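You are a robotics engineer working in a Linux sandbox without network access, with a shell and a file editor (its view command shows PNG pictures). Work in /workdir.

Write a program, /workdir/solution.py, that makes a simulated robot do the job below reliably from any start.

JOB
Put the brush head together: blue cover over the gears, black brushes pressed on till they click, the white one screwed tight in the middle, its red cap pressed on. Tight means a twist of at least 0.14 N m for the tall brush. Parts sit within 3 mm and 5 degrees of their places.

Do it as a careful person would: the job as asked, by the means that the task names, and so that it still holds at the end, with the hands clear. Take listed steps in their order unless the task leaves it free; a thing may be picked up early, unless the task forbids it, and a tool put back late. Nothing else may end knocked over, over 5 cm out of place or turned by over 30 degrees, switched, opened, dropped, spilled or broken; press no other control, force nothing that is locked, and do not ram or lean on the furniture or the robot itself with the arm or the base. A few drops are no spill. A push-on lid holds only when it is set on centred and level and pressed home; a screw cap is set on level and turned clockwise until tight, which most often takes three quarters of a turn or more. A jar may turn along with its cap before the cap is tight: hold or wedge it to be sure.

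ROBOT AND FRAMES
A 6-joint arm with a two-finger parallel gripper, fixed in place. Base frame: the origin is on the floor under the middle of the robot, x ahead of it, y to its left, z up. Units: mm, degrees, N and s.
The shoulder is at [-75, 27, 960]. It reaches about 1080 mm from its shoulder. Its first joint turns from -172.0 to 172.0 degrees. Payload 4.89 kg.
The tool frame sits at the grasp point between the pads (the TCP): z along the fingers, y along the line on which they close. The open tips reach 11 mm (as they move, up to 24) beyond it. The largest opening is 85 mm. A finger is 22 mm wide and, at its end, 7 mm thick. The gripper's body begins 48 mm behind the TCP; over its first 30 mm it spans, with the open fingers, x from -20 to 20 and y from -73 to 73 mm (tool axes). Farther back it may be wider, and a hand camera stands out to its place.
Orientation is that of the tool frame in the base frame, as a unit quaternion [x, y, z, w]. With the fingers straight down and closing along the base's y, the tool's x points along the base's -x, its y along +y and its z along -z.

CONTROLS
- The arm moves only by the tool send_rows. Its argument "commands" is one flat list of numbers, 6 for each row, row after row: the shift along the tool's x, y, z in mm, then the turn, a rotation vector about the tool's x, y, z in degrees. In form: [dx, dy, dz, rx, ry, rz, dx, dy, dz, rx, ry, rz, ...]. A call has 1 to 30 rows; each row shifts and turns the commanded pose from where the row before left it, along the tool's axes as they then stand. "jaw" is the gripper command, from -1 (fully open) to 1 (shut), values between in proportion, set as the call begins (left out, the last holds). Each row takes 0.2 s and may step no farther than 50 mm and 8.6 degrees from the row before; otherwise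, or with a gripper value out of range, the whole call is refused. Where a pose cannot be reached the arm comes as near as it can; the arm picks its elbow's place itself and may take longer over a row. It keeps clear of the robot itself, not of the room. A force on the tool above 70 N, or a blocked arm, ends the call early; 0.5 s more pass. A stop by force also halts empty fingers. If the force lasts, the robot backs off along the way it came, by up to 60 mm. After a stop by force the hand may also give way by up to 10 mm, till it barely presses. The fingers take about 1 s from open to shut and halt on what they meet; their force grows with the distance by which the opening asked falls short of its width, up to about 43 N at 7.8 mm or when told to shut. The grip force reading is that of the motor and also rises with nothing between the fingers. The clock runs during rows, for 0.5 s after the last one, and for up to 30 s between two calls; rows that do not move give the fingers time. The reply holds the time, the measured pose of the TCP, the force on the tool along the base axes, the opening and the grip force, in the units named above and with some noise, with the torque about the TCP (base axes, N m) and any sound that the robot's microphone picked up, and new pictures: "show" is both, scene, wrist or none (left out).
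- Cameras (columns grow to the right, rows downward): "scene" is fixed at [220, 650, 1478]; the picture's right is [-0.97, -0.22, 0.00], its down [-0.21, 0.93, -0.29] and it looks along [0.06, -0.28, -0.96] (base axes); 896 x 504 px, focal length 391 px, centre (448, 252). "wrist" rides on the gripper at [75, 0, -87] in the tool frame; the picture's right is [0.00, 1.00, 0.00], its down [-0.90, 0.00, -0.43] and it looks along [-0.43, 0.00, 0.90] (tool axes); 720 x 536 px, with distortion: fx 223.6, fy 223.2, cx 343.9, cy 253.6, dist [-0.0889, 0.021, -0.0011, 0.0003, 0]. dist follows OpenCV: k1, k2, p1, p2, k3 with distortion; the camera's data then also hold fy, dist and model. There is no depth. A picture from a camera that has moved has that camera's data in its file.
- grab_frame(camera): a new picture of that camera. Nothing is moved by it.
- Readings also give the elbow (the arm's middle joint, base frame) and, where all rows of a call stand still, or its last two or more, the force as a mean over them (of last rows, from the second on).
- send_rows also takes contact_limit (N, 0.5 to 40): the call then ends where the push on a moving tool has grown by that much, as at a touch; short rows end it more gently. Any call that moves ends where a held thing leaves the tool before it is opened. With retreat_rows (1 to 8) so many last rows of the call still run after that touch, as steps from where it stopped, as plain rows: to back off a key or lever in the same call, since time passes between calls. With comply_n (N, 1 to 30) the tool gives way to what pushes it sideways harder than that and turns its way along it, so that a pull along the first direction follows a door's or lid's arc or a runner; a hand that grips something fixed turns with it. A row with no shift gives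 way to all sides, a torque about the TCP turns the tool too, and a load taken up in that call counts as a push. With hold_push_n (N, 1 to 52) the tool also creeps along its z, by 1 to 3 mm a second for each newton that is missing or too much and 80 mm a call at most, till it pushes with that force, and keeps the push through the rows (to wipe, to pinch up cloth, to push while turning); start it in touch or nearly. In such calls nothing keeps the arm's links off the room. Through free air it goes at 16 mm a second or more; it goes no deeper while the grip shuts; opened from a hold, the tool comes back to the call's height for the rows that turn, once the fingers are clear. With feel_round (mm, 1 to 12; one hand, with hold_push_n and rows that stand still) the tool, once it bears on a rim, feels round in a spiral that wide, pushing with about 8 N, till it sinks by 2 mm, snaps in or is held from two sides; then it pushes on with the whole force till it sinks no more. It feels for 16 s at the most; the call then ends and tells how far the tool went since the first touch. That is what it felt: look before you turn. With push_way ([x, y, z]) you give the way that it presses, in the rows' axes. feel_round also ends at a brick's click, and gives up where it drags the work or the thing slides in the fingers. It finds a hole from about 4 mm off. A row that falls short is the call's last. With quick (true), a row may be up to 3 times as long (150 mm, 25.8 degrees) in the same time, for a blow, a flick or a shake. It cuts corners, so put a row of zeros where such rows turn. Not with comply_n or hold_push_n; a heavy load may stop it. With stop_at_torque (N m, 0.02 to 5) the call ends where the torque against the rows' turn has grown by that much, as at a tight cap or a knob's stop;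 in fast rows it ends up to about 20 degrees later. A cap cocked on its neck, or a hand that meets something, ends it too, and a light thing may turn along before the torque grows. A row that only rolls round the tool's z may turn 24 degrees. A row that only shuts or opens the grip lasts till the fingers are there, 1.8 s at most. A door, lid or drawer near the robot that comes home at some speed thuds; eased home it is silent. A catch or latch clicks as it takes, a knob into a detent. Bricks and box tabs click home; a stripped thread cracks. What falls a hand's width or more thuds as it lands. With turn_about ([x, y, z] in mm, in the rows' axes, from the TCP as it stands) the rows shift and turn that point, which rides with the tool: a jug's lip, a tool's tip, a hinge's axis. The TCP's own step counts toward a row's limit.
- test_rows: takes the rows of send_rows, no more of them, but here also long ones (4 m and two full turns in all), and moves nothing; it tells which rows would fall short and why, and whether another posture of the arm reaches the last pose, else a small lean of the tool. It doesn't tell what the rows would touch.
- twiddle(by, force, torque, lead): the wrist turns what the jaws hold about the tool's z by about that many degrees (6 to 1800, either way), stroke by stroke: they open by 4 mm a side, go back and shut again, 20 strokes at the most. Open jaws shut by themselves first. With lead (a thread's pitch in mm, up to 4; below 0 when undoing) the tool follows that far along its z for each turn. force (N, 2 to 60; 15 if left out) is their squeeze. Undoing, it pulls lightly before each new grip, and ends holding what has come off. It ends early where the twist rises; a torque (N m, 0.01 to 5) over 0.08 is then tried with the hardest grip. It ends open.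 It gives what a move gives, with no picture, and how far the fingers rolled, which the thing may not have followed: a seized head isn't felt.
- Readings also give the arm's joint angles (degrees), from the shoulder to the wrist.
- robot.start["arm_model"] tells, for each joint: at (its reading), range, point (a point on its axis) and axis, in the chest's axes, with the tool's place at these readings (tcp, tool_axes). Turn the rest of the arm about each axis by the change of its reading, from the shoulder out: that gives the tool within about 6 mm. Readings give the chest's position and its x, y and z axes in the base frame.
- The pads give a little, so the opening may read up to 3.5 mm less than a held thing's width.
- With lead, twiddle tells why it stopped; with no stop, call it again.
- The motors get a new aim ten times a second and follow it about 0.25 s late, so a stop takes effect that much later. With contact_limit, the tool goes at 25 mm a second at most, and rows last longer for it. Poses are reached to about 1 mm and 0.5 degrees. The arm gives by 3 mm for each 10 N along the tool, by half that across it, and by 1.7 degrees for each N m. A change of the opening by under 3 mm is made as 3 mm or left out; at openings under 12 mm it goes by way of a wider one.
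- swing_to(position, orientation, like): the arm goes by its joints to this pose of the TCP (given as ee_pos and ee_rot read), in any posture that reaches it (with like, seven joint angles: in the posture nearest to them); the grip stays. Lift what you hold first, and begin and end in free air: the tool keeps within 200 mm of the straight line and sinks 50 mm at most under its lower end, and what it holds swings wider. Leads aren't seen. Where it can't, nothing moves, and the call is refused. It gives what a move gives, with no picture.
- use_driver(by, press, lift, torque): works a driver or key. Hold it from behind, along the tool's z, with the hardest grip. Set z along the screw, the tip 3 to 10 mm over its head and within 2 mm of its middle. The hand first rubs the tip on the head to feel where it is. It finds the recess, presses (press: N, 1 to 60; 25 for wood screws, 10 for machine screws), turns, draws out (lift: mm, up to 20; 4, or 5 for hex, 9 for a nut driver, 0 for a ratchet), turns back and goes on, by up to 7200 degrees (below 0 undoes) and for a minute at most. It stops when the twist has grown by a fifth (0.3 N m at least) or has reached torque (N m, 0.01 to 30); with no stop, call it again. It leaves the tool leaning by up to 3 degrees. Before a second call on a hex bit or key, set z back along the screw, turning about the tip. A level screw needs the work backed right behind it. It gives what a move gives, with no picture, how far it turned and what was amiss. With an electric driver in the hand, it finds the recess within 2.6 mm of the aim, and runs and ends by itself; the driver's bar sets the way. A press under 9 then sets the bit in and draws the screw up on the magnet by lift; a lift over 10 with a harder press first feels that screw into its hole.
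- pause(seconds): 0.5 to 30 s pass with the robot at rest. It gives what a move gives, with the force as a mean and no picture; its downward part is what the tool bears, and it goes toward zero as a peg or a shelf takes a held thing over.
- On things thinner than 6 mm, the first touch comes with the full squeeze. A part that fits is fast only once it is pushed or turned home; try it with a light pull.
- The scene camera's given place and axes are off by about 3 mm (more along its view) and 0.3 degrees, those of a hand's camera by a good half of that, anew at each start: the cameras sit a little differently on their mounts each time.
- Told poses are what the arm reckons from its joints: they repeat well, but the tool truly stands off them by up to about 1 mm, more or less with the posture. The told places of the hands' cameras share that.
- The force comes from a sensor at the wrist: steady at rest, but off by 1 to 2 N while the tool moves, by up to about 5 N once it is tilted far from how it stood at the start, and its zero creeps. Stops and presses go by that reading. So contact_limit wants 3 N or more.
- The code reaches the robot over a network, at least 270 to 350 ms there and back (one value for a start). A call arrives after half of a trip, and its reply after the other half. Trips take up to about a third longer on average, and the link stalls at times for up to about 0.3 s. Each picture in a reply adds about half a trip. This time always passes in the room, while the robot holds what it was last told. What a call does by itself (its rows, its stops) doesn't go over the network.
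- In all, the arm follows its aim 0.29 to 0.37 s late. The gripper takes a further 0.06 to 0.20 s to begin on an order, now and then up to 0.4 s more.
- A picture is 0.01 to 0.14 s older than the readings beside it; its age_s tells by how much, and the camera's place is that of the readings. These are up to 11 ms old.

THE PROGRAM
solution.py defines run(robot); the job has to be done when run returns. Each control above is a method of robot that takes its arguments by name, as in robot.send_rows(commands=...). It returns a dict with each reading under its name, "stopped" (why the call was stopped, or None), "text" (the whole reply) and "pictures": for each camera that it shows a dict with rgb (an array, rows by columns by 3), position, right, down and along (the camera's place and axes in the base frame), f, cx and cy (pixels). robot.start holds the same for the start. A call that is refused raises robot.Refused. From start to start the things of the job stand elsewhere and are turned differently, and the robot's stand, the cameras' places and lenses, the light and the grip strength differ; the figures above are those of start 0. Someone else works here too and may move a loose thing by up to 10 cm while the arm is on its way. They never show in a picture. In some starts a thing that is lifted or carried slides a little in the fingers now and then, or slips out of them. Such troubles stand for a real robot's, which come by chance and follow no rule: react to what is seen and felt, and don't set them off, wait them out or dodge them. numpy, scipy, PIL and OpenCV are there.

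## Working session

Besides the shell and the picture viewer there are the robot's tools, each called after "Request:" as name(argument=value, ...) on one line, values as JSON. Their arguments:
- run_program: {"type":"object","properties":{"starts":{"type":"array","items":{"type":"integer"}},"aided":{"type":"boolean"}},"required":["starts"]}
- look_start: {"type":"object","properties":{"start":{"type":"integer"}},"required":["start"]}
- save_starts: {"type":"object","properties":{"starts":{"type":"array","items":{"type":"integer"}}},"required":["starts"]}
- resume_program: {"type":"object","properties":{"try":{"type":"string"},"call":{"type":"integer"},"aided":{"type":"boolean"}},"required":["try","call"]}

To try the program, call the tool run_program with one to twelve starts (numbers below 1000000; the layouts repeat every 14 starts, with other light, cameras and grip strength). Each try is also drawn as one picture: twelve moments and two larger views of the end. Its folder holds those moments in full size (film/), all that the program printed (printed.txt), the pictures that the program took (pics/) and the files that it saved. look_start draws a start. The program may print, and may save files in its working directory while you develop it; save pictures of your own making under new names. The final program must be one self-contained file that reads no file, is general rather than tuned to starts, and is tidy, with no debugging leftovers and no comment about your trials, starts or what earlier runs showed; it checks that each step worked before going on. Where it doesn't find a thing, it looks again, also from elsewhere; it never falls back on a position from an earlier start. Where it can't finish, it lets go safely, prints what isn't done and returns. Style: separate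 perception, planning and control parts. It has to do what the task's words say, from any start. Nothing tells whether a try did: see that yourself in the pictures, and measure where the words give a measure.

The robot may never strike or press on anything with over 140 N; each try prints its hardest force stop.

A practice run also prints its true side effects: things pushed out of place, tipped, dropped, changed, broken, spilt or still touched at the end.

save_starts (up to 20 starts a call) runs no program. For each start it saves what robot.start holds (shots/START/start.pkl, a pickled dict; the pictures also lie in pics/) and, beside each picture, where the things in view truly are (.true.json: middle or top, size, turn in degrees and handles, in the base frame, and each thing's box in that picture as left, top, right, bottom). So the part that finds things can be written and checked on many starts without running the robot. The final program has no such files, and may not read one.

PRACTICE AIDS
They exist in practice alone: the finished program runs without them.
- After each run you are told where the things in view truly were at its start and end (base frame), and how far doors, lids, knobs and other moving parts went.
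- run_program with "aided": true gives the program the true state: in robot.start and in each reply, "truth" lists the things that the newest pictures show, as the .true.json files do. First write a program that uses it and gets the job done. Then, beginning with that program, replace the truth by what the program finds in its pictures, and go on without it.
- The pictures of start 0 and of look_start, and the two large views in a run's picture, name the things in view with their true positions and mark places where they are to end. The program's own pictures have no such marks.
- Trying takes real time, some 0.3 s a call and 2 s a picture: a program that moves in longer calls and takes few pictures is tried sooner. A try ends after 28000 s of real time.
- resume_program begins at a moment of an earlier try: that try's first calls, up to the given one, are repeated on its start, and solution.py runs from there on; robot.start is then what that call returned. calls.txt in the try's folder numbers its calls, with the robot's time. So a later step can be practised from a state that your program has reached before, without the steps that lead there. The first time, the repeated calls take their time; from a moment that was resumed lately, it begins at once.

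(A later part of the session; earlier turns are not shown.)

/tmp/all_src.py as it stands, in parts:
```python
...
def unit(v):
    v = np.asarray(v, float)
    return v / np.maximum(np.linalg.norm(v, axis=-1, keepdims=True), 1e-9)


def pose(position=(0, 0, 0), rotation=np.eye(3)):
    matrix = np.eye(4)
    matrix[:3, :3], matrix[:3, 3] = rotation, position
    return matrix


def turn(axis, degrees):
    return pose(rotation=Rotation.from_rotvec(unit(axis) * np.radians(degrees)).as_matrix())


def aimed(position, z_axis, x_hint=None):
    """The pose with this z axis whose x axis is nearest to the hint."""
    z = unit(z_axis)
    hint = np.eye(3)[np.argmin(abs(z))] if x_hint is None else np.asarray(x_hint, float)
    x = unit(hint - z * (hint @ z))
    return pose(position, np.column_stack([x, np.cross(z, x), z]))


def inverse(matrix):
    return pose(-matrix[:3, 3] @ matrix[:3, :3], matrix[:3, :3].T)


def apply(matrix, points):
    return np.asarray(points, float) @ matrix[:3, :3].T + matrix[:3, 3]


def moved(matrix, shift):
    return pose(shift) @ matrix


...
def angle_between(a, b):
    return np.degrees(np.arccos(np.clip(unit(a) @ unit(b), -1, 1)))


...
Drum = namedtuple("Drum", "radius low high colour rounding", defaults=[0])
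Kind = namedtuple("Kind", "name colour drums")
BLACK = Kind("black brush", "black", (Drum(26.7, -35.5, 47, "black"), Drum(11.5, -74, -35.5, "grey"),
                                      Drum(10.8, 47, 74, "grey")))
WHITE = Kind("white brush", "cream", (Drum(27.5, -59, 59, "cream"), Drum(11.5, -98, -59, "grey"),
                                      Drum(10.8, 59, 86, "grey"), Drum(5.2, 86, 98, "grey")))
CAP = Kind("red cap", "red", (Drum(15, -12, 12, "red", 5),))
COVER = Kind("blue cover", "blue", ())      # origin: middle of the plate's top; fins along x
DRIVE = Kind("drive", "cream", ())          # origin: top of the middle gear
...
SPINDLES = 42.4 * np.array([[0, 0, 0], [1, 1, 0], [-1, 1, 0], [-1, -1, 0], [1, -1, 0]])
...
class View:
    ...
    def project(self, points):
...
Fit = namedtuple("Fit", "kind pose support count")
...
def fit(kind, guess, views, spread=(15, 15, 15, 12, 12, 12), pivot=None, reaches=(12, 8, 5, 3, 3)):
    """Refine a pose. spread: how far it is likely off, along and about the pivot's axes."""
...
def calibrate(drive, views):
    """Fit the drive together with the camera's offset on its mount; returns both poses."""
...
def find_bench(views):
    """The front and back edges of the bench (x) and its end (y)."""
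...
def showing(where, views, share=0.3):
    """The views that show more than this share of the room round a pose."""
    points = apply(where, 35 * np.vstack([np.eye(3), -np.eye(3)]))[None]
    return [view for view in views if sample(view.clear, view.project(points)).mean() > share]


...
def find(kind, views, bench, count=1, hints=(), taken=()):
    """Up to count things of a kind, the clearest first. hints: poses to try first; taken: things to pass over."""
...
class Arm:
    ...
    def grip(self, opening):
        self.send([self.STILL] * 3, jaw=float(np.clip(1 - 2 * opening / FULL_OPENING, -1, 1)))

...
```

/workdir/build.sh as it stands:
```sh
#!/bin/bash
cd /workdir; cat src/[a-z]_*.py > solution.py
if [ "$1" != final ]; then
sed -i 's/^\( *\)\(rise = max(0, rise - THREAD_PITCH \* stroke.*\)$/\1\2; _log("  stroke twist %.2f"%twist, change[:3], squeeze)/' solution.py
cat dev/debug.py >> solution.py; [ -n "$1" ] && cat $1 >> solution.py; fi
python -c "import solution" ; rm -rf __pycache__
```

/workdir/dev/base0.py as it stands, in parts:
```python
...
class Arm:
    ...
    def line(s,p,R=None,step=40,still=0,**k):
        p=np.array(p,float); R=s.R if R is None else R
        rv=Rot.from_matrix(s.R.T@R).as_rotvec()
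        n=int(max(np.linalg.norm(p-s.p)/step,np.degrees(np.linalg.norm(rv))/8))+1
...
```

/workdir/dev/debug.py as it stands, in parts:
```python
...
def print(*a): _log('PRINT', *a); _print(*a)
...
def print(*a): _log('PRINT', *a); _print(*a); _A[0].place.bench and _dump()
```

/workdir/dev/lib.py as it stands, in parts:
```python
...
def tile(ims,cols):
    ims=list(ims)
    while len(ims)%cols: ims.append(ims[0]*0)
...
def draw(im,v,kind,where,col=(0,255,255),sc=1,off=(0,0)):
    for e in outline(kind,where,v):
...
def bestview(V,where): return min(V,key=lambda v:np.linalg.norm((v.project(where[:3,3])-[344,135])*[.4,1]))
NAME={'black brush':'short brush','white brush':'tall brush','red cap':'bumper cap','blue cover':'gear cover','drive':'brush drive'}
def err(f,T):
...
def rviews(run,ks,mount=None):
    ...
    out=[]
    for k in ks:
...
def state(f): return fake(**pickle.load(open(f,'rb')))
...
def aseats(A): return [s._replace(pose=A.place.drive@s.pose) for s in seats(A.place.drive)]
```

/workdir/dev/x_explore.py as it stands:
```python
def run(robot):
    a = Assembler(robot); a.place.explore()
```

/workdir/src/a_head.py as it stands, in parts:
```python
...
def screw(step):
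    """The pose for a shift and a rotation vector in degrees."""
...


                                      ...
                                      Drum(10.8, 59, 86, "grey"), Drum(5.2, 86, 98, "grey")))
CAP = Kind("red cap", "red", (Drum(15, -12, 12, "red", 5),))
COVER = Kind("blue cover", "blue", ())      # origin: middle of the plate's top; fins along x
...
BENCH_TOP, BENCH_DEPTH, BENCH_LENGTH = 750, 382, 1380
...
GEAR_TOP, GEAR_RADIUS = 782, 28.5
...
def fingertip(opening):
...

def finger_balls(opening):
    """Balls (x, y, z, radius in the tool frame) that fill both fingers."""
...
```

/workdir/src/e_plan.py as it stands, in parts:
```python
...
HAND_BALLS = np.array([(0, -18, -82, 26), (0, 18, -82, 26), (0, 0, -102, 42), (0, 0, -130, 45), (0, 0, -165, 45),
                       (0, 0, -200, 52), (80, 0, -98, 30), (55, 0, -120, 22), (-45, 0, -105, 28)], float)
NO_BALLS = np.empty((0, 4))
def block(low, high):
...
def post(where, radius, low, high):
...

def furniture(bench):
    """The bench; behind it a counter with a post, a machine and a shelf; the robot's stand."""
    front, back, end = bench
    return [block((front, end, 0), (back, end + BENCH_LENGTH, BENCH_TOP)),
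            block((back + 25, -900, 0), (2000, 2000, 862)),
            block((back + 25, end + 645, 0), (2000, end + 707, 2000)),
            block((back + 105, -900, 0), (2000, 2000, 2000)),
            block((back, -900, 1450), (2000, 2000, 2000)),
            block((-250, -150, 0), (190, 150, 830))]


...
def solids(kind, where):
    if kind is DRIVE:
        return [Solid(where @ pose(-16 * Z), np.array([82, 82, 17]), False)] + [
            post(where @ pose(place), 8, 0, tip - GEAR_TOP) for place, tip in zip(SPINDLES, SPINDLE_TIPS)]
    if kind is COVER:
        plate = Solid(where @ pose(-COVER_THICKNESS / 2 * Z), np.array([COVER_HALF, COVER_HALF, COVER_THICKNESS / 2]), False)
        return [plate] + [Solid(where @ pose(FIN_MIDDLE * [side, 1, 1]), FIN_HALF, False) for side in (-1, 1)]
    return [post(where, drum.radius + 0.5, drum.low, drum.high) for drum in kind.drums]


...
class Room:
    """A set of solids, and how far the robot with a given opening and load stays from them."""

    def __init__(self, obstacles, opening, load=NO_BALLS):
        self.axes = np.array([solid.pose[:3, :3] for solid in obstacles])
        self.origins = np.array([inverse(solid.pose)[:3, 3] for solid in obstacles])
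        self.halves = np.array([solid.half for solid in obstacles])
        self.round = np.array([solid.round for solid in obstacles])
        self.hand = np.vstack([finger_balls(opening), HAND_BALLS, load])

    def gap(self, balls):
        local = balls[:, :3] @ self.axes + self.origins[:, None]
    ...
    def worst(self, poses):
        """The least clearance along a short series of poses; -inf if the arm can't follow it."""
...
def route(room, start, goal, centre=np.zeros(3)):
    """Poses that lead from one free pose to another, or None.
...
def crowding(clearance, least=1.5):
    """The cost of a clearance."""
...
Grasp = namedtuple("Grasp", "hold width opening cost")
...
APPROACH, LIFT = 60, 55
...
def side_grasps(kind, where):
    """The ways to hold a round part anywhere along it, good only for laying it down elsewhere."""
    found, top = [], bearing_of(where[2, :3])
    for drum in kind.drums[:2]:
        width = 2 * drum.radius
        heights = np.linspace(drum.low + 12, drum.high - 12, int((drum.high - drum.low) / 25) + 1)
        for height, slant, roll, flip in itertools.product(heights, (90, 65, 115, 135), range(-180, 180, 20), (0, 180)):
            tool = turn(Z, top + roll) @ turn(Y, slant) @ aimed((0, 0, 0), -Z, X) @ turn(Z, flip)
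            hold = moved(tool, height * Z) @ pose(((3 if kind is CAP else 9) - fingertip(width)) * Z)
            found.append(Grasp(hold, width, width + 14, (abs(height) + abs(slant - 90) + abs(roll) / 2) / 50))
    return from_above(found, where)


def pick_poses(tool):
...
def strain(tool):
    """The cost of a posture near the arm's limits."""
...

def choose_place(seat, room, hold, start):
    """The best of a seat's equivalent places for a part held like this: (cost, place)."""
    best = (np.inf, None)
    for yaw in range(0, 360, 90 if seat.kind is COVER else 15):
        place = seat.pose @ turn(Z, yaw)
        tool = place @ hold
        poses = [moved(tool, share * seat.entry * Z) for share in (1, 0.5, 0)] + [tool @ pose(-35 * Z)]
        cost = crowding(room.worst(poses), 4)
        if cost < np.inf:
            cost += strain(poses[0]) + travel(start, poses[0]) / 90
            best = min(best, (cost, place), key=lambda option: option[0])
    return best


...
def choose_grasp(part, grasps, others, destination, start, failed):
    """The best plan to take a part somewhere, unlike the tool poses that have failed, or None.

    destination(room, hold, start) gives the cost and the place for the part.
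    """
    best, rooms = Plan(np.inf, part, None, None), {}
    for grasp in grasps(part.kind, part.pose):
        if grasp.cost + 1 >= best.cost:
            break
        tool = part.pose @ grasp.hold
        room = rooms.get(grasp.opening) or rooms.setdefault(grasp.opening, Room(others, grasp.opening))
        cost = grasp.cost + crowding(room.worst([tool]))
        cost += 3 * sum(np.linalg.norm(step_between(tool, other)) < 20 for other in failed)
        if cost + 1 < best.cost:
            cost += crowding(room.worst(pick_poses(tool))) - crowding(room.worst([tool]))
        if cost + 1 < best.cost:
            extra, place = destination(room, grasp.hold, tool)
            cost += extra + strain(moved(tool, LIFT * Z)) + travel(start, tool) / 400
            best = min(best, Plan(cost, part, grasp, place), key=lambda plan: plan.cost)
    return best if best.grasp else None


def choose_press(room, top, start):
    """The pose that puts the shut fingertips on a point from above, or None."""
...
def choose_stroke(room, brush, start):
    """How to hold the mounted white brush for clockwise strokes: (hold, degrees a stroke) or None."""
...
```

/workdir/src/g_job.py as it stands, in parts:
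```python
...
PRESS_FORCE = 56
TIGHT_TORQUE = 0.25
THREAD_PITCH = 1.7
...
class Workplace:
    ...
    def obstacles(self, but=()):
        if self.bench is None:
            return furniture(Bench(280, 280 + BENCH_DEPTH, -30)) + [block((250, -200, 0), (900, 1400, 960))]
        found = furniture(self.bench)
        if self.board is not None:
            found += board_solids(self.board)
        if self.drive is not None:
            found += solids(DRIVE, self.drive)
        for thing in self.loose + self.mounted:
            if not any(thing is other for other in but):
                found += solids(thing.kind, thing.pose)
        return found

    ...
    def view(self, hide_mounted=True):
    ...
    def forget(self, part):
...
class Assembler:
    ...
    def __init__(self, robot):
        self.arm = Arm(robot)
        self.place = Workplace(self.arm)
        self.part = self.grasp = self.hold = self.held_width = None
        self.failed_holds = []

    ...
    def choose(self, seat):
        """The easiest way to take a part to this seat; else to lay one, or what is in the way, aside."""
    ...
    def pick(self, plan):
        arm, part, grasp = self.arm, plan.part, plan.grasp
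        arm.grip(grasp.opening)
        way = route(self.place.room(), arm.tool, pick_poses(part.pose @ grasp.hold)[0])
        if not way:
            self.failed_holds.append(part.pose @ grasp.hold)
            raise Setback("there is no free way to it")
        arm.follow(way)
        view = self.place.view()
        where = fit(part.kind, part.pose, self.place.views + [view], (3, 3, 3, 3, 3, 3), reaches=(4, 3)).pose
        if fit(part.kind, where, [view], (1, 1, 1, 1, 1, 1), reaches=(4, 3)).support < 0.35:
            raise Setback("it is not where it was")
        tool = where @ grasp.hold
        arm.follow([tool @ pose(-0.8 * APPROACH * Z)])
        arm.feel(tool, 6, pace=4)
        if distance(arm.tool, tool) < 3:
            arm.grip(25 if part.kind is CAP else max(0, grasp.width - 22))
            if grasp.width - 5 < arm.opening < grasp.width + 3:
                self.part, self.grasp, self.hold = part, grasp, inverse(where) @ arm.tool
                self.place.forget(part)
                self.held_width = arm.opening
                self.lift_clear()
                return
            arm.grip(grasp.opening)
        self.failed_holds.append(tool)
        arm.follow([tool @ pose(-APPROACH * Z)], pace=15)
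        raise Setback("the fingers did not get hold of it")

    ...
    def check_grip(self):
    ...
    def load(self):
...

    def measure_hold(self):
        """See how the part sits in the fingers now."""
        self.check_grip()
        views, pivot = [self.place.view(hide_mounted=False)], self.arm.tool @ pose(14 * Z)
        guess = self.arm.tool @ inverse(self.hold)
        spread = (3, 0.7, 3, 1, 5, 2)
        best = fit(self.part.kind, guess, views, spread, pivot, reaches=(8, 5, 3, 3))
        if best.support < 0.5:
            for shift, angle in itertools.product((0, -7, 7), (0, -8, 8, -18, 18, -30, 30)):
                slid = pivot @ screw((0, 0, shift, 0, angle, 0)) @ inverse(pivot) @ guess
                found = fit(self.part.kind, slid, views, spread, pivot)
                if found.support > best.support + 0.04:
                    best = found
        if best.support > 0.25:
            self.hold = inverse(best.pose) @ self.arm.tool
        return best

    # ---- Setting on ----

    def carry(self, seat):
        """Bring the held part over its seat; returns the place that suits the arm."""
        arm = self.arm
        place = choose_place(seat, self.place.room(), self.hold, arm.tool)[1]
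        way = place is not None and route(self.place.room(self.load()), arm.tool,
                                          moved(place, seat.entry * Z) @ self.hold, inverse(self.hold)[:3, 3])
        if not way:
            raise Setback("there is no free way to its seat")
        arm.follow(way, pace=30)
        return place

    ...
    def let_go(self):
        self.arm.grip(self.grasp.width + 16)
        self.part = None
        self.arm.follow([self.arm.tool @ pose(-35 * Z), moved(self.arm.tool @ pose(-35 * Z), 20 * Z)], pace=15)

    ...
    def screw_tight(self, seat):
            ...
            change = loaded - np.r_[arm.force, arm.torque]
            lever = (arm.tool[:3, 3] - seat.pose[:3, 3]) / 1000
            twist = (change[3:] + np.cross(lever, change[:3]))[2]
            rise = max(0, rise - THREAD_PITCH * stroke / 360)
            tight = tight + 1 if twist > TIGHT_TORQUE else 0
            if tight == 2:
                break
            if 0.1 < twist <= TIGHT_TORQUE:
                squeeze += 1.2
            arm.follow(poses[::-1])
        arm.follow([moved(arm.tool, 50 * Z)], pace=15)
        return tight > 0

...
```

```bash
cd /workdir && grep "hold" runs/016_start17/log.txt | cut -c1-120 | head -30; cat > /tmp/t.py <<'EOF'
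exec(open('/workdir/dev/lib.py').read())
V=rviews('016_start17',[6,7,8,9,15,16])
D=moved(turn(Z,5),(504,673,782))
def flat(v,P,sc=6,W=22):
    z=P[:3,2]; x=unit(np.cross(z,v.eye-P[:3,3]))
    a,b=np.meshgrid(np.arange(-W,W,1/sc),np.arange(55,-10,-1/sc))
    pts=P[:3,3]+a[...,None]*x+b[...,None]*z
    im=cv2.remap(v.d['pic']['rgb'],*np.moveaxis(v.project(pts).astype(np.float32),-1,0),cv2.INTER_CUBIC)[...,::-1].copy()
    for h in range(0,51,10):
        y=int((55-h)*sc); cv2.line(im,(0,y),(12,y),(0,0,255),1); cv2.putText(im,str(h),(14,y+4),0,0.35,(0,0,255),1)
    for h in range(-20,21,5): cv2.line(im,(int((W+h)*sc),0),(int((W+h)*sc),10),(0,0,255),1)
    return im
ims=[]
for v in V:
    k=max(range(1,5),key=lambda k:angle_between(v.eye-apply(D,SPINDLES[k]),Z)); ims.append(flat(v,D@pose(SPINDLES[k])))
cv2.imwrite('/tmp/a.png',tile(ims,6))
EOF
python /tmp/t.py
```

```text
[ 111 #38 p13]   hold s0.73 n118 [ 0.2 -0.2 -0.4 -0.5 -0.1 -0.3] at [505.9 673.1 862. ]
[ 117 #42 p14]   hold s0.73 n118 [ 0.3 -0.1 -0.5 -0.5 -0.2 -0.3] at [504.9 673.4 835.6]
[ 181 #67 p20]   hold s0.60 n106 [ 1.7 -0.7 -0.7  0.  -0.6  0.3] at [542.8 718.  928.6]
[ 186 #71 p21]   hold s0.60 n105 [ 3.  -0.4 -1.   0.   0.6  0.3] at [542.9 718.4 905.3]
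[ 275 #109 p25]   hold s0.58 n109 [-0.3 -0.3 -0.3  0.2  0.3 -0.1] at [459.4 712.7 928.3]
[ 281 #113 p26]   hold s0.60 n107 [-0.3 -0.2 -0.1 -0.2 -0.1 -0.2] at [458.5 712.7 905.8]
[ 373 #152 p30]   hold s0.55 n108 [ 0.4  0.1 -1.4 -0.1 -0.1  0.2] at [550.2 634.9 927.5]
[ 378 #156 p31]   hold s0.59 n108 [ 0.7  0.1 -1.6  0.2  0.3  0.4] at [549.6 634.3 906.1]
[ 512 #211 p38]   hold s0.55 n109 [ 1.8 -1.4 -2.  -0.8  0.9  0. ] at [464.  626.7 927.4]
[ 514 #213 p39]   hold s0.53 n109 [ 2.3 -1.3 -2.  -0.9  1.2 -0. ] at [465.7 628.3 929.3]
[ 520 #217 p40]   hold s0.55 n106 [ 2.4 -1.2 -1.4 -0.7  1.2  0.1] at [466.3 627.3 906.2]
[ 601 #251 p44]   hold s0.59 n131 [-0.3  1.2 -1.   0.3 -1.4  0.1] at [ 505.3  673.2 1062.2]
[ 611 #255 p45]   hold s0.48 n127 [-1.   0.9 -0.6  0.3 -1.2  0.2] at [505.5 673.7 917.4]
[ 855 #348 p49]   hold s0.52 n20 [ 1.2  1.8 -1.8  0.7 -0.5  0.5] at [ 506.   676.2 1024.7]
[ 857 #350 p50]   hold s0.53 n20 [ 1.9  2.7 -2.4  2.4 -2.   0.6] at [ 505.   673.8 1024.9]
[ 859 #352 p51]   hold s0.52 n20 [ 1.9  2.7 -2.9  3.9 -3.6  0.5] at [ 504.9  673.5 1025.4]
[ 861 #354 p52]   hold s0.55 n20 [ 1.9  2.7 -3.   5.2 -5.   0.5] at [ 504.7  673.1 1026.1]
[ 867 #358 p53]   hold s0.60 n21 [ 1.5  2.1 -2.2  6.  -5.9  0.5] at [ 504.6  672.9 1008.5]
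```

View /tmp/a.png

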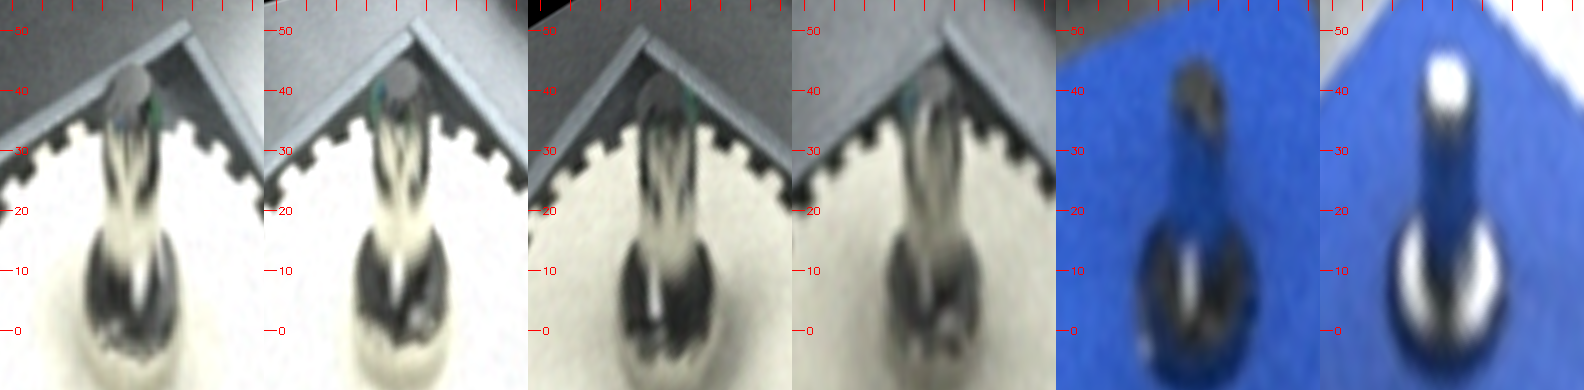

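```bash
cd /workdir && cat > dev/inhand.py <<'EOF'
exec(open('/workdir/dev/lib.py').read())
import re
def cases(run):
    f=f'/workdir/runs/{run}/log.txt'
    try: L=open(f).read().splitlines()
    except: L=open(f'/workdir/runs/{run}/printed.txt').read().splitlines()
    out=[]
    for l in L:
        if 'LOCATE' in l: name=l.split('LOCATE ')[1].split()[0]; cur=[]; out.append((name,cur))
        if ' hold s' in l: cur.append(int(re.search(r' p(\d+)\]',l).group(1)))
    return [(n,c) for n,c in out if c]
K={'blue':COVER,'black':BLACK,'white':WHITE,'red':CAP}
def report(runs,only=None,fn=None):
  for name in only or K:
    for run in runs:
        for n,c in cases(run):
            if n!=name: continue
            V=rviews(run,c); h0=V[0].d['hold']; s=''
            for v in V[:1]+V[-1:]:
                g=v.tool@inverse(h0); ahead=aimed((0,0,0),Z,v.tool[:3,0]-v.tool[:3,2])[:3,:3]
                f=fn(K[n],g,v) if fn else fit(K[n],g,[v],(3,0.7,3,1,5,2),v.tool@pose(14*Z),reaches=(8,5,3,3))
                e0,t=err(Fit(K[n],g,0,0),v.d['truth']); e1,_=err(f,v.d['truth'])
                if t: s+='  prior %s t%.0f fit %s t%.0f s%.2f true tilt %s |'%(e0@ahead,angle_between(g[:3,2],Z),e1@ahead,angle_between(f.pose[:3,2],Z),f.support,t.get('tilt',0))
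            print(n[:3],run[-2:],s)
if __name__=='__main__': report(sys.argv[1:])
EOF
python dev/inhand.py 015_start16 016_start14 016_start17 016_start18
```

```text
blu 16   prior [1.4 1.2 0.4] t0 fit [1.5 1.  0.4] t0 s0.69 true tilt 1 |  prior [ 0.7  0.8 -0. ] t1 fit [1.1 0.7 0.1] t0 s0.71 true tilt 1 |
blu 14   prior [ 1.5  1.9 -0.4] t0 fit [1.5 0.3 1.2] t1 s0.72 true tilt 0 |  prior [ 1.1  1.9 -0.2] t1 fit [1.3 0.1 1. ] t0 s0.71 true tilt 1 |
blu 17   prior [0.5 0.6 1.2] t0 fit [0.2 0.2 1. ] t1 s0.73 true tilt 0 |  prior [ 0.5 -0.4  0.8] t0 fit [ 0.3 -0.8  0.6] t0 s0.73 true tilt 1 |
blu 18   prior [1.5 0.6 0.1] t0 fit [1.6 0.4 0.3] t0 s0.74 true tilt 1 |  prior [ 1.5  0.1 -0.1] t1 fit [ 1.5 -0.2  0. ] t0 s0.74 true tilt 1 |
bla 16   prior [-1.2 -1.   0.2] t0 fit [ 0.2 -2.1  0.2] t1 s0.67 true tilt 1 |  prior [-1.2 -0.2 -0.5] t1 fit [ 0.2 -1.4 -0.1] t0 s0.66 true tilt 1 |
bla 16   prior [ 3.  -0.5  3.5] t0 fit [ 2.6 -0.7  3.6] t2 s0.59 true tilt 4 |  prior [ 3.1 -1.2  3.9] t4 fit [ 1.7 -1.5  2.8] t2 s0.58 true tilt 0 |
bla 16   prior [-1.3 -0.6 -0.3] t0 fit [ 0.3 -1.3 -1.5] t1 s0.63 true tilt 1 |  prior [-0.3 -0.8 -0.4] t1 fit [ 1.  -1.4 -1.7] t0 s0.61 true tilt 1 |
bla 16   prior [-1.5  0.3  0.5] t0 fit [-1.1 -0.7 -1.3] t1 s0.58 true tilt 1 |  prior [-0.9 -0.   1.2] t2 fit [ 2.  -0.8  1.6] t2 s0.55 true tilt 3 |
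bla 14   prior [-1.3 -1.  -1.4] t0 fit [-1.  -0.6 -1.3] t1 s0.63 true tilt 1 |  prior [-1.7 -0.5 -1. ] t1 fit [-1.1 -0.3 -1.1] t1 s0.58 true tilt 2 |
bla 14   prior [-2.9 -0.8 -1.2] t0 fit [ 0.4  0.1 -1.6] t1 s0.61 true tilt 1 |  prior [-2.5 -0.7 -1.2] t2 fit [ 0.7  0.3 -1.5] t1 s0.59 true tilt 1 |
bla 14   prior [-1.1  0.7  0.2] t0 fit [ 1.1  0.1 -1.6] t2 s0.64 true tilt 1 |  prior [-1.   0.8 -0.3] t2 fit [ 1.1  0.2 -2. ] t0 s0.65 true tilt 1 |
bla 14   prior [-1.6 -1.4 -0.5] t0 fit [-0.8 -0.4 -1.6] t1 s0.54 true tilt 1 |  prior [-1.2 -1.3 -0.4] t1 fit [-0.5 -0.7 -1.3] t0 s0.53 true tilt 1 |
bla 17   prior [-3.3 -0.   0. ] t0 fit [-1.8  0.1 -0.4] t0 s0.60 true tilt 0 |  prior [-2.6  0.2  0.1] t1 fit [ 0.1  0.6 -0.8] t1 s0.61 true tilt 1 |
bla 17   prior [ 0.8 -0.2 -0.3] t0 fit [ 0.4  0.1 -0.7] t1 s0.58 true tilt 1 |  prior [ 0.9 -0.2  0. ] t0 fit [ 0.4  0.2 -0.3] t0 s0.60 true tilt 0 |
bla 17   prior [-2.   0.9 -0.2] t0 fit [-1.2  0.2 -1.5] t0 s0.55 true tilt 0 |  prior [-1.7  0.4 -0.4] t0 fit [-0.6 -0.2 -1.9] t0 s0.58 true tilt 1 |
bla 17   prior [-2.4  1.2  0.4] t0 fit [-0.6  0.8 -1.6] t1 s0.55 true tilt 0 |  prior [-2.1  0.9  0.6] t1 fit [-0.5  0.7 -1. ] t1 s0.56 true tilt 1 |
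bla 18   prior [-2.8  1.  -0.6] t0 fit [-1.   0.2 -1. ] t1 s0.63 true tilt 1 |  prior [-2.1  1.  -0.7] t1 fit [-0.3  0.2 -0.6] t1 s0.65 true tilt 0 |
bla 18   prior [ 0.6  0.4 -0.1] t0 fit [-0.6  0.6  0.1] t0 s0.62 true tilt 1 |  prior [ 0.2  0.1 -0.2] t0 fit [-0.8  0.5 -0.6] t0 s0.67 true tilt 1 |
bla 18   prior [-1.7 -0.1 -0.8] t0 fit [-0.7 -0.5 -1.5] t1 s0.60 true tilt 1 |  prior [-1.9 -0.1 -0.5] t1 fit [-0.6 -0.  -1.5] t0 s0.60 true tilt 0 |
whi 16   prior [ 3.4 -0.7 -0.2] t0 fit [ 1.5 -0.8 -0.4] t4 s0.60 true tilt 5 |  prior [ 3.3 -0.2  0.2] t5 fit [ 0.  -0.  -0.4] t1 s0.44 true tilt 0 |
whi 14   prior [-0.1 -1.2 -0.6] t0 fit [ 0.6  0.  -1.1] t0 s0.52 true tilt 0 |  prior [-0.4 -0.9 -0.6] t2 fit [ 2.2  0.3 -1.4] t1 s0.42 true tilt 2 |
whi 17   prior [-1.7  0.8 -0.1] t0 fit [-2.2  1.  -0.8] t2 s0.59 true tilt 1 |  prior [-1.2  0.5 -0.3] t1 fit [-1.4  0.3 -0.4] t1 s0.48 true tilt 1 |
red 16   prior [-1.1  0.5 -0.1] t0 fit [-3.8  0.1 -2.7] t1 s0.58 true tilt 2 |  prior [-1.4 -0.4 -0.2] t0 fit [-3.2 -0.9 -2.5] t1 s0.61 true tilt 2 |
red 14   prior [-1.1 -0.7 -1.3] t0 fit [-2.8  0.  -2.4] t1 s0.60 true tilt 4 |  prior [-0.5 -1.  -1.8] t2 fit [-0.8 -0.2 -2. ] t0 s0.60 true tilt 2 |
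red 17   prior [ 0.2  1.5 -0.3] t0 fit [-2.   1.3 -2.3] t1 s0.52 true tilt 11 |  prior [-0.2  0.9 -0.8] t7 fit [-1.5  0.7 -2. ] t6 s0.56 true tilt 4 |
```

```bash
cd /workdir && cat > /tmp/t.py <<'EOF'
exec(open('/workdir/dev/inhand.py').read().split("if __name__")[0])
ims=[]
for run in ('015_start16','016_start14','016_start17'):
    c=[c for n,c in cases(run) if n=='red'][0]
    for v in rviews(run,[c[0]-3,c[0]-2,c[0]-1,c[0],c[-1]]):
        t=[t for t in v.d['truth'] if t['name']=='bumper cap'][0]
        half=36 if t['centre'][2]>900 else 24
        cc=np.round(v.project(np.array(t['centre']))).astype(int)
        im=v.d['pic']['rgb'][cc[1]-half:cc[1]+half,cc[0]-half:cc[0]+half,::-1]
        im=cv2.resize(im,(288,288),interpolation=cv2.INTER_CUBIC); draw(im,v,CAP,pose(t['centre']),sc=144/half,off=cc-half)
        cv2.putText(im,'tilt %s'%t.get('tilt'),(3,14),0,0.5,(255,0,0),1); ims.append(im)
print(t)
cv2.imwrite('/tmp/a.png',tile(ims,5))
EOF
python /tmp/t.py
```

```text
{'name': 'bumper cap', 'centre': [503.0, 671.0, 1012.0], 'size': [30.0, 30.0, 24.0], 'yaw': 109.0, 'tilt': 4, 'foot_top_z': [999.0, 1025.0]}
```

View /tmp/a.png

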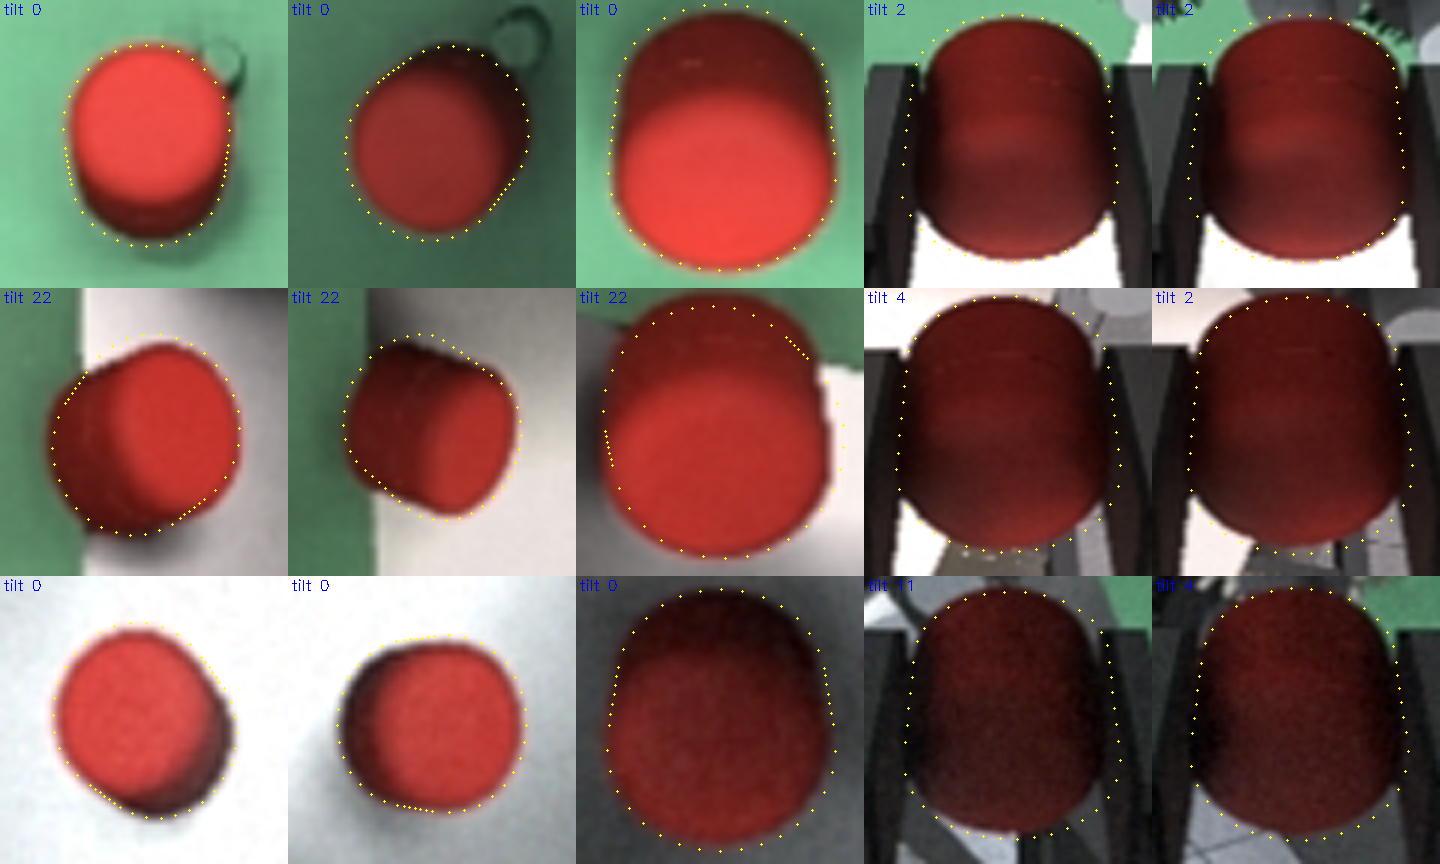

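```bash
cd /workdir && cat > /tmp/t.py <<'EOF'
exec(open('/workdir/dev/inhand.py').read().split("if __name__")[0])
sets=[]
for run in ('015_start16','016_start14','016_start17'):
    c=[c for n,c in cases(run) if n=='red'][0]
    V=rviews(run,[c[0]-3,c[0]-2,c[0]-1]); t=[t for t in V[0].d['truth'] if t['name']=='bumper cap'][0]
    sets+=[(run[-2:]+' loc2',V[:2],t),(run[-2:]+' loc3',V,t)]
for s in [14,15,17,18,19,20,21]:
    V=rviews(f'014_start{s}',range(6)); t=[t for v in V for t in v.d['truth'] if t['name']=='bumper cap'][0]
    b=find_bench(V); W=rviews(f'014_start{s}',range(10)); d,m=calibrate(find(DRIVE,W,b)[0].pose,W)
    sets.append((str(s),showing(pose(t['centre']),W[:6]),t))
def ev(kind,show=False):
    tot=[]
    for n,V,t in sets:
        f=fit(kind,pose(t['centre']),V,(10,10,10,25,25,1),reaches=(8,5,3,3,3)); u=fit(kind,pose(f.pose[:3,3]),V,(10,10,10,.1,.1,.1),reaches=(5,3,3))
        tl=angle_between(f.pose[:3,2],Z); tot.append((abs(tl-t.get('tilt',0)),f.support,np.linalg.norm(f.pose[:3,3]-t['centre'])))
        if show: print(n,'true',t.get('tilt',0),'fit %.0f'%tl,f.pose[:3,3]-t['centre'],'s %.2f upright %.2f'%(f.support,u.support))
    return np.mean(tot,0)
np.set_printoptions(precision=2)
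for r,h,ro in itertools.product((14,14.5),(11,11.5,12),(1.5,3,5)):
    print(r,h,ro,ev(Kind('red cap','red',(Drum(r,-h,h,'red',ro),))))
ev(Kind('red cap','red',(Drum(14.4,-11.5,11.5,'red',3),)),True)
EOF
python /tmp/t.py
```

```text
14 11 1.5 [3.45 0.84 1.53]
14 11 3 [3.16 0.84 1.32]
14 11 5 [3.21 0.83 1.54]
14 11.5 1.5 [3.73 0.83 1.65]
14 11.5 3 [3.56 0.84 1.37]
14 11.5 5 [3.2  0.84 1.48]
14 12 1.5 [4.14 0.81 1.79]
14 12 3 [4.02 0.83 1.46]
14 12 5 [3.61 0.84 1.44]
14.5 11 1.5 [4.37 0.8  1.79]
14.5 11 3 [4.01 0.82 1.41]
14.5 11 5 [3.62 0.83 1.42]
14.5 11.5 1.5 [5.07 0.78 1.99]
14.5 11.5 3 [4.39 0.8  1.52]
14.5 11.5 5 [4.17 0.82 1.42]
14.5 12 1.5 [6.43 0.75 2.28]
14.5 12 3 [5.35 0.78 1.68]
14.5 12 5 [4.39 0.81 1.42]
16 loc2 true 0 fit 1 [-0.82  0.8  -0.24] s 0.84 upright 0.84
16 loc3 true 0 fit 0 [-0.8   0.73 -0.71] s 0.87 upright 0.87
14 loc2 true 22 fit 22 [ 0.74  0.63 -1.68] s 0.84 upright 0.65
14 loc3 true 22 fit 23 [ 0.76  0.41 -1.5 ] s 0.85 upright 0.62
17 loc2 true 0 fit 1 [ 0.64 -0.18 -0.42] s 0.74 upright 0.73
17 loc3 true 0 fit 2 [ 0.55 -0.43 -0.72] s 0.78 upright 0.78
14 true 22 fit 25 [ 0.48  0.94 -0.41] s 0.86 upright 0.71
15 true 0 fit 5 [1.15 0.16 0.42] s 0.81 upright 0.80
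17 true 0 fit 4 [ 0.42  0.35 -1.76] s 0.76 upright 0.74
18 true 0 fit 4 [0.36 1.13 0.02] s 0.80 upright 0.79
19 true 30 fit 8 [ 2.51 -0.49  1.02] s 0.78 upright 0.76
20 true 0 fit 11 [ 0.34 -0.73  0.59] s 0.83 upright 0.80
21 true 0 fit 1 [-0.21 -0.46 -2.07] s 0.84 upright 0.84
```

```bash
cd /workdir && python - <<'EOF'
p='src/a_head.py'; s=open(p).read()
s=s.replace('(Drum(15, -12, 12, "red", 5),)','(Drum(14.2, -11.3, 11.3, "red", 3.5),)')
open(p,'w').write(s)
p='src/e_plan.py'; s=open(p).read()
s=s.replace("post(where @ pose(place), 8, 0, tip - GEAR_TOP)","post(where @ pose(place), 5, 0, tip - GEAR_TOP)")
s=s.replace('''    """A set of solids, and how far the robot with a given opening and load stays from them."""

    def __init__(self, obstacles, opening, load=NO_BALLS):''','''    """A set of solids, and how far the robot with given openings and a load stays from them."""

    def __init__(self, obstacles, openings, load=NO_BALLS):''')
s=s.replace("np.vstack([finger_balls(opening), HAND_BALLS, load])","np.vstack([*map(finger_balls, np.atleast_1d(openings)), HAND_BALLS, load])")
s=s.replace("        room = rooms.get(grasp.opening) or rooms.setdefault(grasp.opening, Room(others, grasp.opening))\n",
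"""        openings = (grasp.width, grasp.opening)
        room = rooms.get(openings) or rooms.setdefault(openings, Room(others, openings))
""")
s=s.replace("def choose_place(seat, room, hold, start):","def choose_place(seat, room, hold, start, least=3):")
s=s.replace("        cost = crowding(room.worst(poses), 4)\n        if cost < np.inf:\n            cost += strain(poses[0])","        cost = crowding(room.worst(poses), least)\n        if cost < np.inf:\n            cost += strain(poses[0])")
s=s.replace('''def furniture(bench):
    """The bench; behind it a counter with a post, a machine and a shelf; the robot's stand."""
    front, back, end = bench
    return [block((front, end, 0), (back, end + BENCH_LENGTH, BENCH_TOP)),
            block((back + 25, -900, 0), (2000, 2000, 862)),
''','''def furniture(bench, parts=()):
    """The bench; behind it a counter with a post, a machine and a shelf; the robot's stand.

    The counter begins no nearer than the parts that lie against it reach.
    """
    front, back, end = bench
    counter = max([back + 26] + [part.pose[0, 3] + part.kind.drums[0].radius for part in parts if part.kind.drums])
    return [block((front, end, 0), (back, end + BENCH_LENGTH, BENCH_TOP)),
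            block((min(counter, back + 38), -900, 0), (2000, 2000, 862)),
''')
s=s.replace("""        for height, slant, roll, flip in itertools.product(heights, (90, 65, 115, 135), range(-180, 180, 20), (0, 180)):
            tool = turn(Z, top + roll) @ turn(Y, slant) @ aimed((0, 0, 0), -Z, X) @ turn(Z, flip)
            hold = moved(tool, height * Z) @ pose(((3 if kind is CAP else 9) - fingertip(width)) * Z)
            found.append(Grasp(hold, width, width + 14, (abs(height) + abs(slant - 90) + abs(roll) / 2) / 50))
""","""        for slant, roll, flip in itertools.product((90, 65, 115, 135), range(-180, 180, 12), (0, 180)):
            tool = turn(Z, top + roll) @ turn(Y, slant) @ aimed((0, 0, 0), -Z, X) @ turn(Z, flip)
            if where[2, :3] @ tool[:3, 2] < -0.4:
                found += [Grasp(moved(tool, height * Z) @ pose((depth - fingertip(width)) * Z), width, width + spare,
                                (abs(height) + abs(slant - 90) + abs(roll) / 2) / 50 + extra)
                          for height in heights for depth, spare, extra in ((9, 14, 0), (5, 9, 1))]
""")
open(p,'w').write(s)
p='src/g_job.py'; s=open(p).read()
s=s.replace("        found = furniture(self.bench)\n","        found = furniture(self.bench, self.loose)\n")
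s=s.replace("choose_place(seat, self.place.room(), self.hold, arm.tool)[1]","choose_place(seat, self.place.room(), self.hold, arm.tool, least=-2)[1]")
s=s.replace("self.arm.grip(self.grasp.width + 16)","self.arm.grip(min(self.grasp.opening, self.grasp.width + 16))")
s=s.replace("TIGHT_TORQUE = 0.25","TIGHT_TORQUE = 0.23").replace("squeeze += 1.2","squeeze += 0.8")
a=s.index('    def measure_hold'); b=s.index('    # ---- Setting on')
s=s[:a]+'''    def measure_hold(self):
        """See how the part sits in the fingers: nearly as it was gripped, unless it has clearly slid."""
        self.check_grip()
        views, pivot = [self.place.view(hide_mounted=False)], self.arm.tool @ pose(14 * Z)
        guess = self.arm.tool @ inverse(self.gripped)
        spread = (3, 0.7, 3, 1, 5, 2)
        best = steady = fit(self.part.kind, guess, views, spread, pivot, reaches=(8, 5, 3, 3))
        if best.support < 0.52:
            for (x, z), angle in itertools.product(((0, 0), (0, -7), (0, 7), (-7, 0), (7, 0)), (0, -8, 8, -18, 18, -30, 30)):
                slid = pivot @ screw((x, 0, z, 0, angle, 0)) @ inverse(pivot) @ guess
                found = fit(self.part.kind, slid, views, spread, pivot)
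                if found.support > max(best.support, steady.support + 0.07):
                    best = found
        if best.support > 0.25:
            self.hold = inverse(best.pose) @ self.arm.tool
            self.gripped = self.gripped if best is steady else self.hold
        return best

'''+s[b:]
s=s.replace("""                self.part, self.grasp, self.hold = part, grasp, inverse(where) @ arm.tool
                self.place.forget(part)
                self.held_width = arm.opening
""","""                self.part, self.grasp, self.held_width = part, grasp, arm.opening
                self.hold = self.gripped = inverse(where) @ arm.tool
                self.place.forget(part)
""")
s=s.replace("self.part = self.grasp = self.hold = self.held_width = None","self.part = self.grasp = self.hold = self.gripped = self.held_width = None")
open(p,'w').write(s)
EOF
cat > dev/simplan.py <<'EOF'
# walk through a whole job offline: plans and routes only
exec(open('/workdir/dev/lib.py').read())
import time
def walk(A,name):
    out=[]; P=A.place
    for S in aseats(A):
        for k in range(4):
            t0=time.time(); pl=A.choose(S)
            if not pl: out.append(S.kind.name[:3]+' NOPLAN'); break
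            tool=pl.part.pose@pl.grasp.hold; A.arm.opening=pl.grasp.opening
            ok=bool(route(P.room(),A.arm.tool,pick_poses(tool)[0]))
            A.part,A.hold=pl.part,pl.grasp.hold; P.forget(pl.part); A.arm.opening=pl.grasp.width; room=P.room(A.load())
            rise=next((r for r in range(LIFT,200,20) if room.worst([moved(tool,r*Z)])>8),LIFT); up=moved(tool,rise*Z)
            place=pl.place if pl.aside else choose_place(S,P.room(),A.hold,up,-2)[1]
            goal=moved(place,(LIFT if pl.aside else S.entry)*Z)@A.hold
            ok2=bool(route(room,up,goal,inverse(A.hold)[:3,3])); A.arm.tool=goal
            out.append('%s%s c%.1f%s%s %.0fs'%(S.kind.name[:3],'-aside' if pl.aside else '',pl.cost,'' if ok else ' NOWAY1','' if ok2 else ' NOWAY2',time.time()-t0))
            if pl.aside: P.loose.append(pl.part._replace(pose=place)); continue
            seat=S._replace(pose=place); P.mounted.append(seat)
            if S.kind is WHITE: f=choose_stroke(Room(P.obstacles(but=[seat]),38),place,goal); out.append('stroke %s'%(f and f[1]))
            elif S.kind is not COVER:
                top=apply(place,max(d.high for d in S.kind.drums)*Z)
                if choose_press(Room(P.obstacles(but=[t for t in P.mounted if t is seat or S.kind is CAP and t.kind is WHITE]),0),top,goal) is None: out.append('NOPRESS')
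            break
    print(name,' | '.join(out),flush=True)
if __name__=='__main__':
    for f in sys.argv[1:]: walk(state(f'/workdir/dev/scenes/{f}.pkl'),f)
EOF
python dev/simplan.py 0 1 2 3 4 5 7; ./build.sh dev/x_explore.py
```

```text
0 blu c4.9 0s | bla c1.0 1s | bla c2.7 NOWAY1 1s | bla c1.9 0s | bla-aside c1.2 0s | bla c1.1 0s | whi c3.8 NOWAY1 1s | stroke 120 | red c3.5 1s
1 blu c5.9 0s | bla c1.4 1s | bla c0.8 1s | bla c1.4 1s | bla c3.6 NOWAY2 1s | whi c1.0 0s | stroke 120 | red c4.9 4s
2 blu c3.1 0s | bla c0.8 0s | bla c1.5 0s | bla c2.9 0s | bla-aside c2.1 3s | bla c1.1 0s | whi c5.0 0s | stroke 120 | red c3.9 2s
3 blu c3.7 0s | bla c1.1 0s | bla c1.2 0s | bla c4.5 0s | bla-aside c1.6 0s | bla c1.0 0s | whi c1.3 0s | stroke 120 | red NOPLAN
4 blu c2.7 0s | bla c1.0 1s | bla c1.1 0s | bla c2.5 0s | bla-aside c6.9 1s | bla c1.9 0s | whi c1.1 0s | stroke 120 | red c6.2 1s
5 blu c2.3 0s | bla c0.8 1s | bla c1.0 1s | bla c3.2 1s | bla c1.5 0s | whi c4.4 0s | stroke 120 | red c3.5 3s
7 blu c2.4 0s | bla c4.4 1s | bla c6.8 0s | bla c1.1 0s | bla-aside c1.2 0s | bla c2.3 0s | whi c6.1 0s | stroke 120 | red NOPLAN
```

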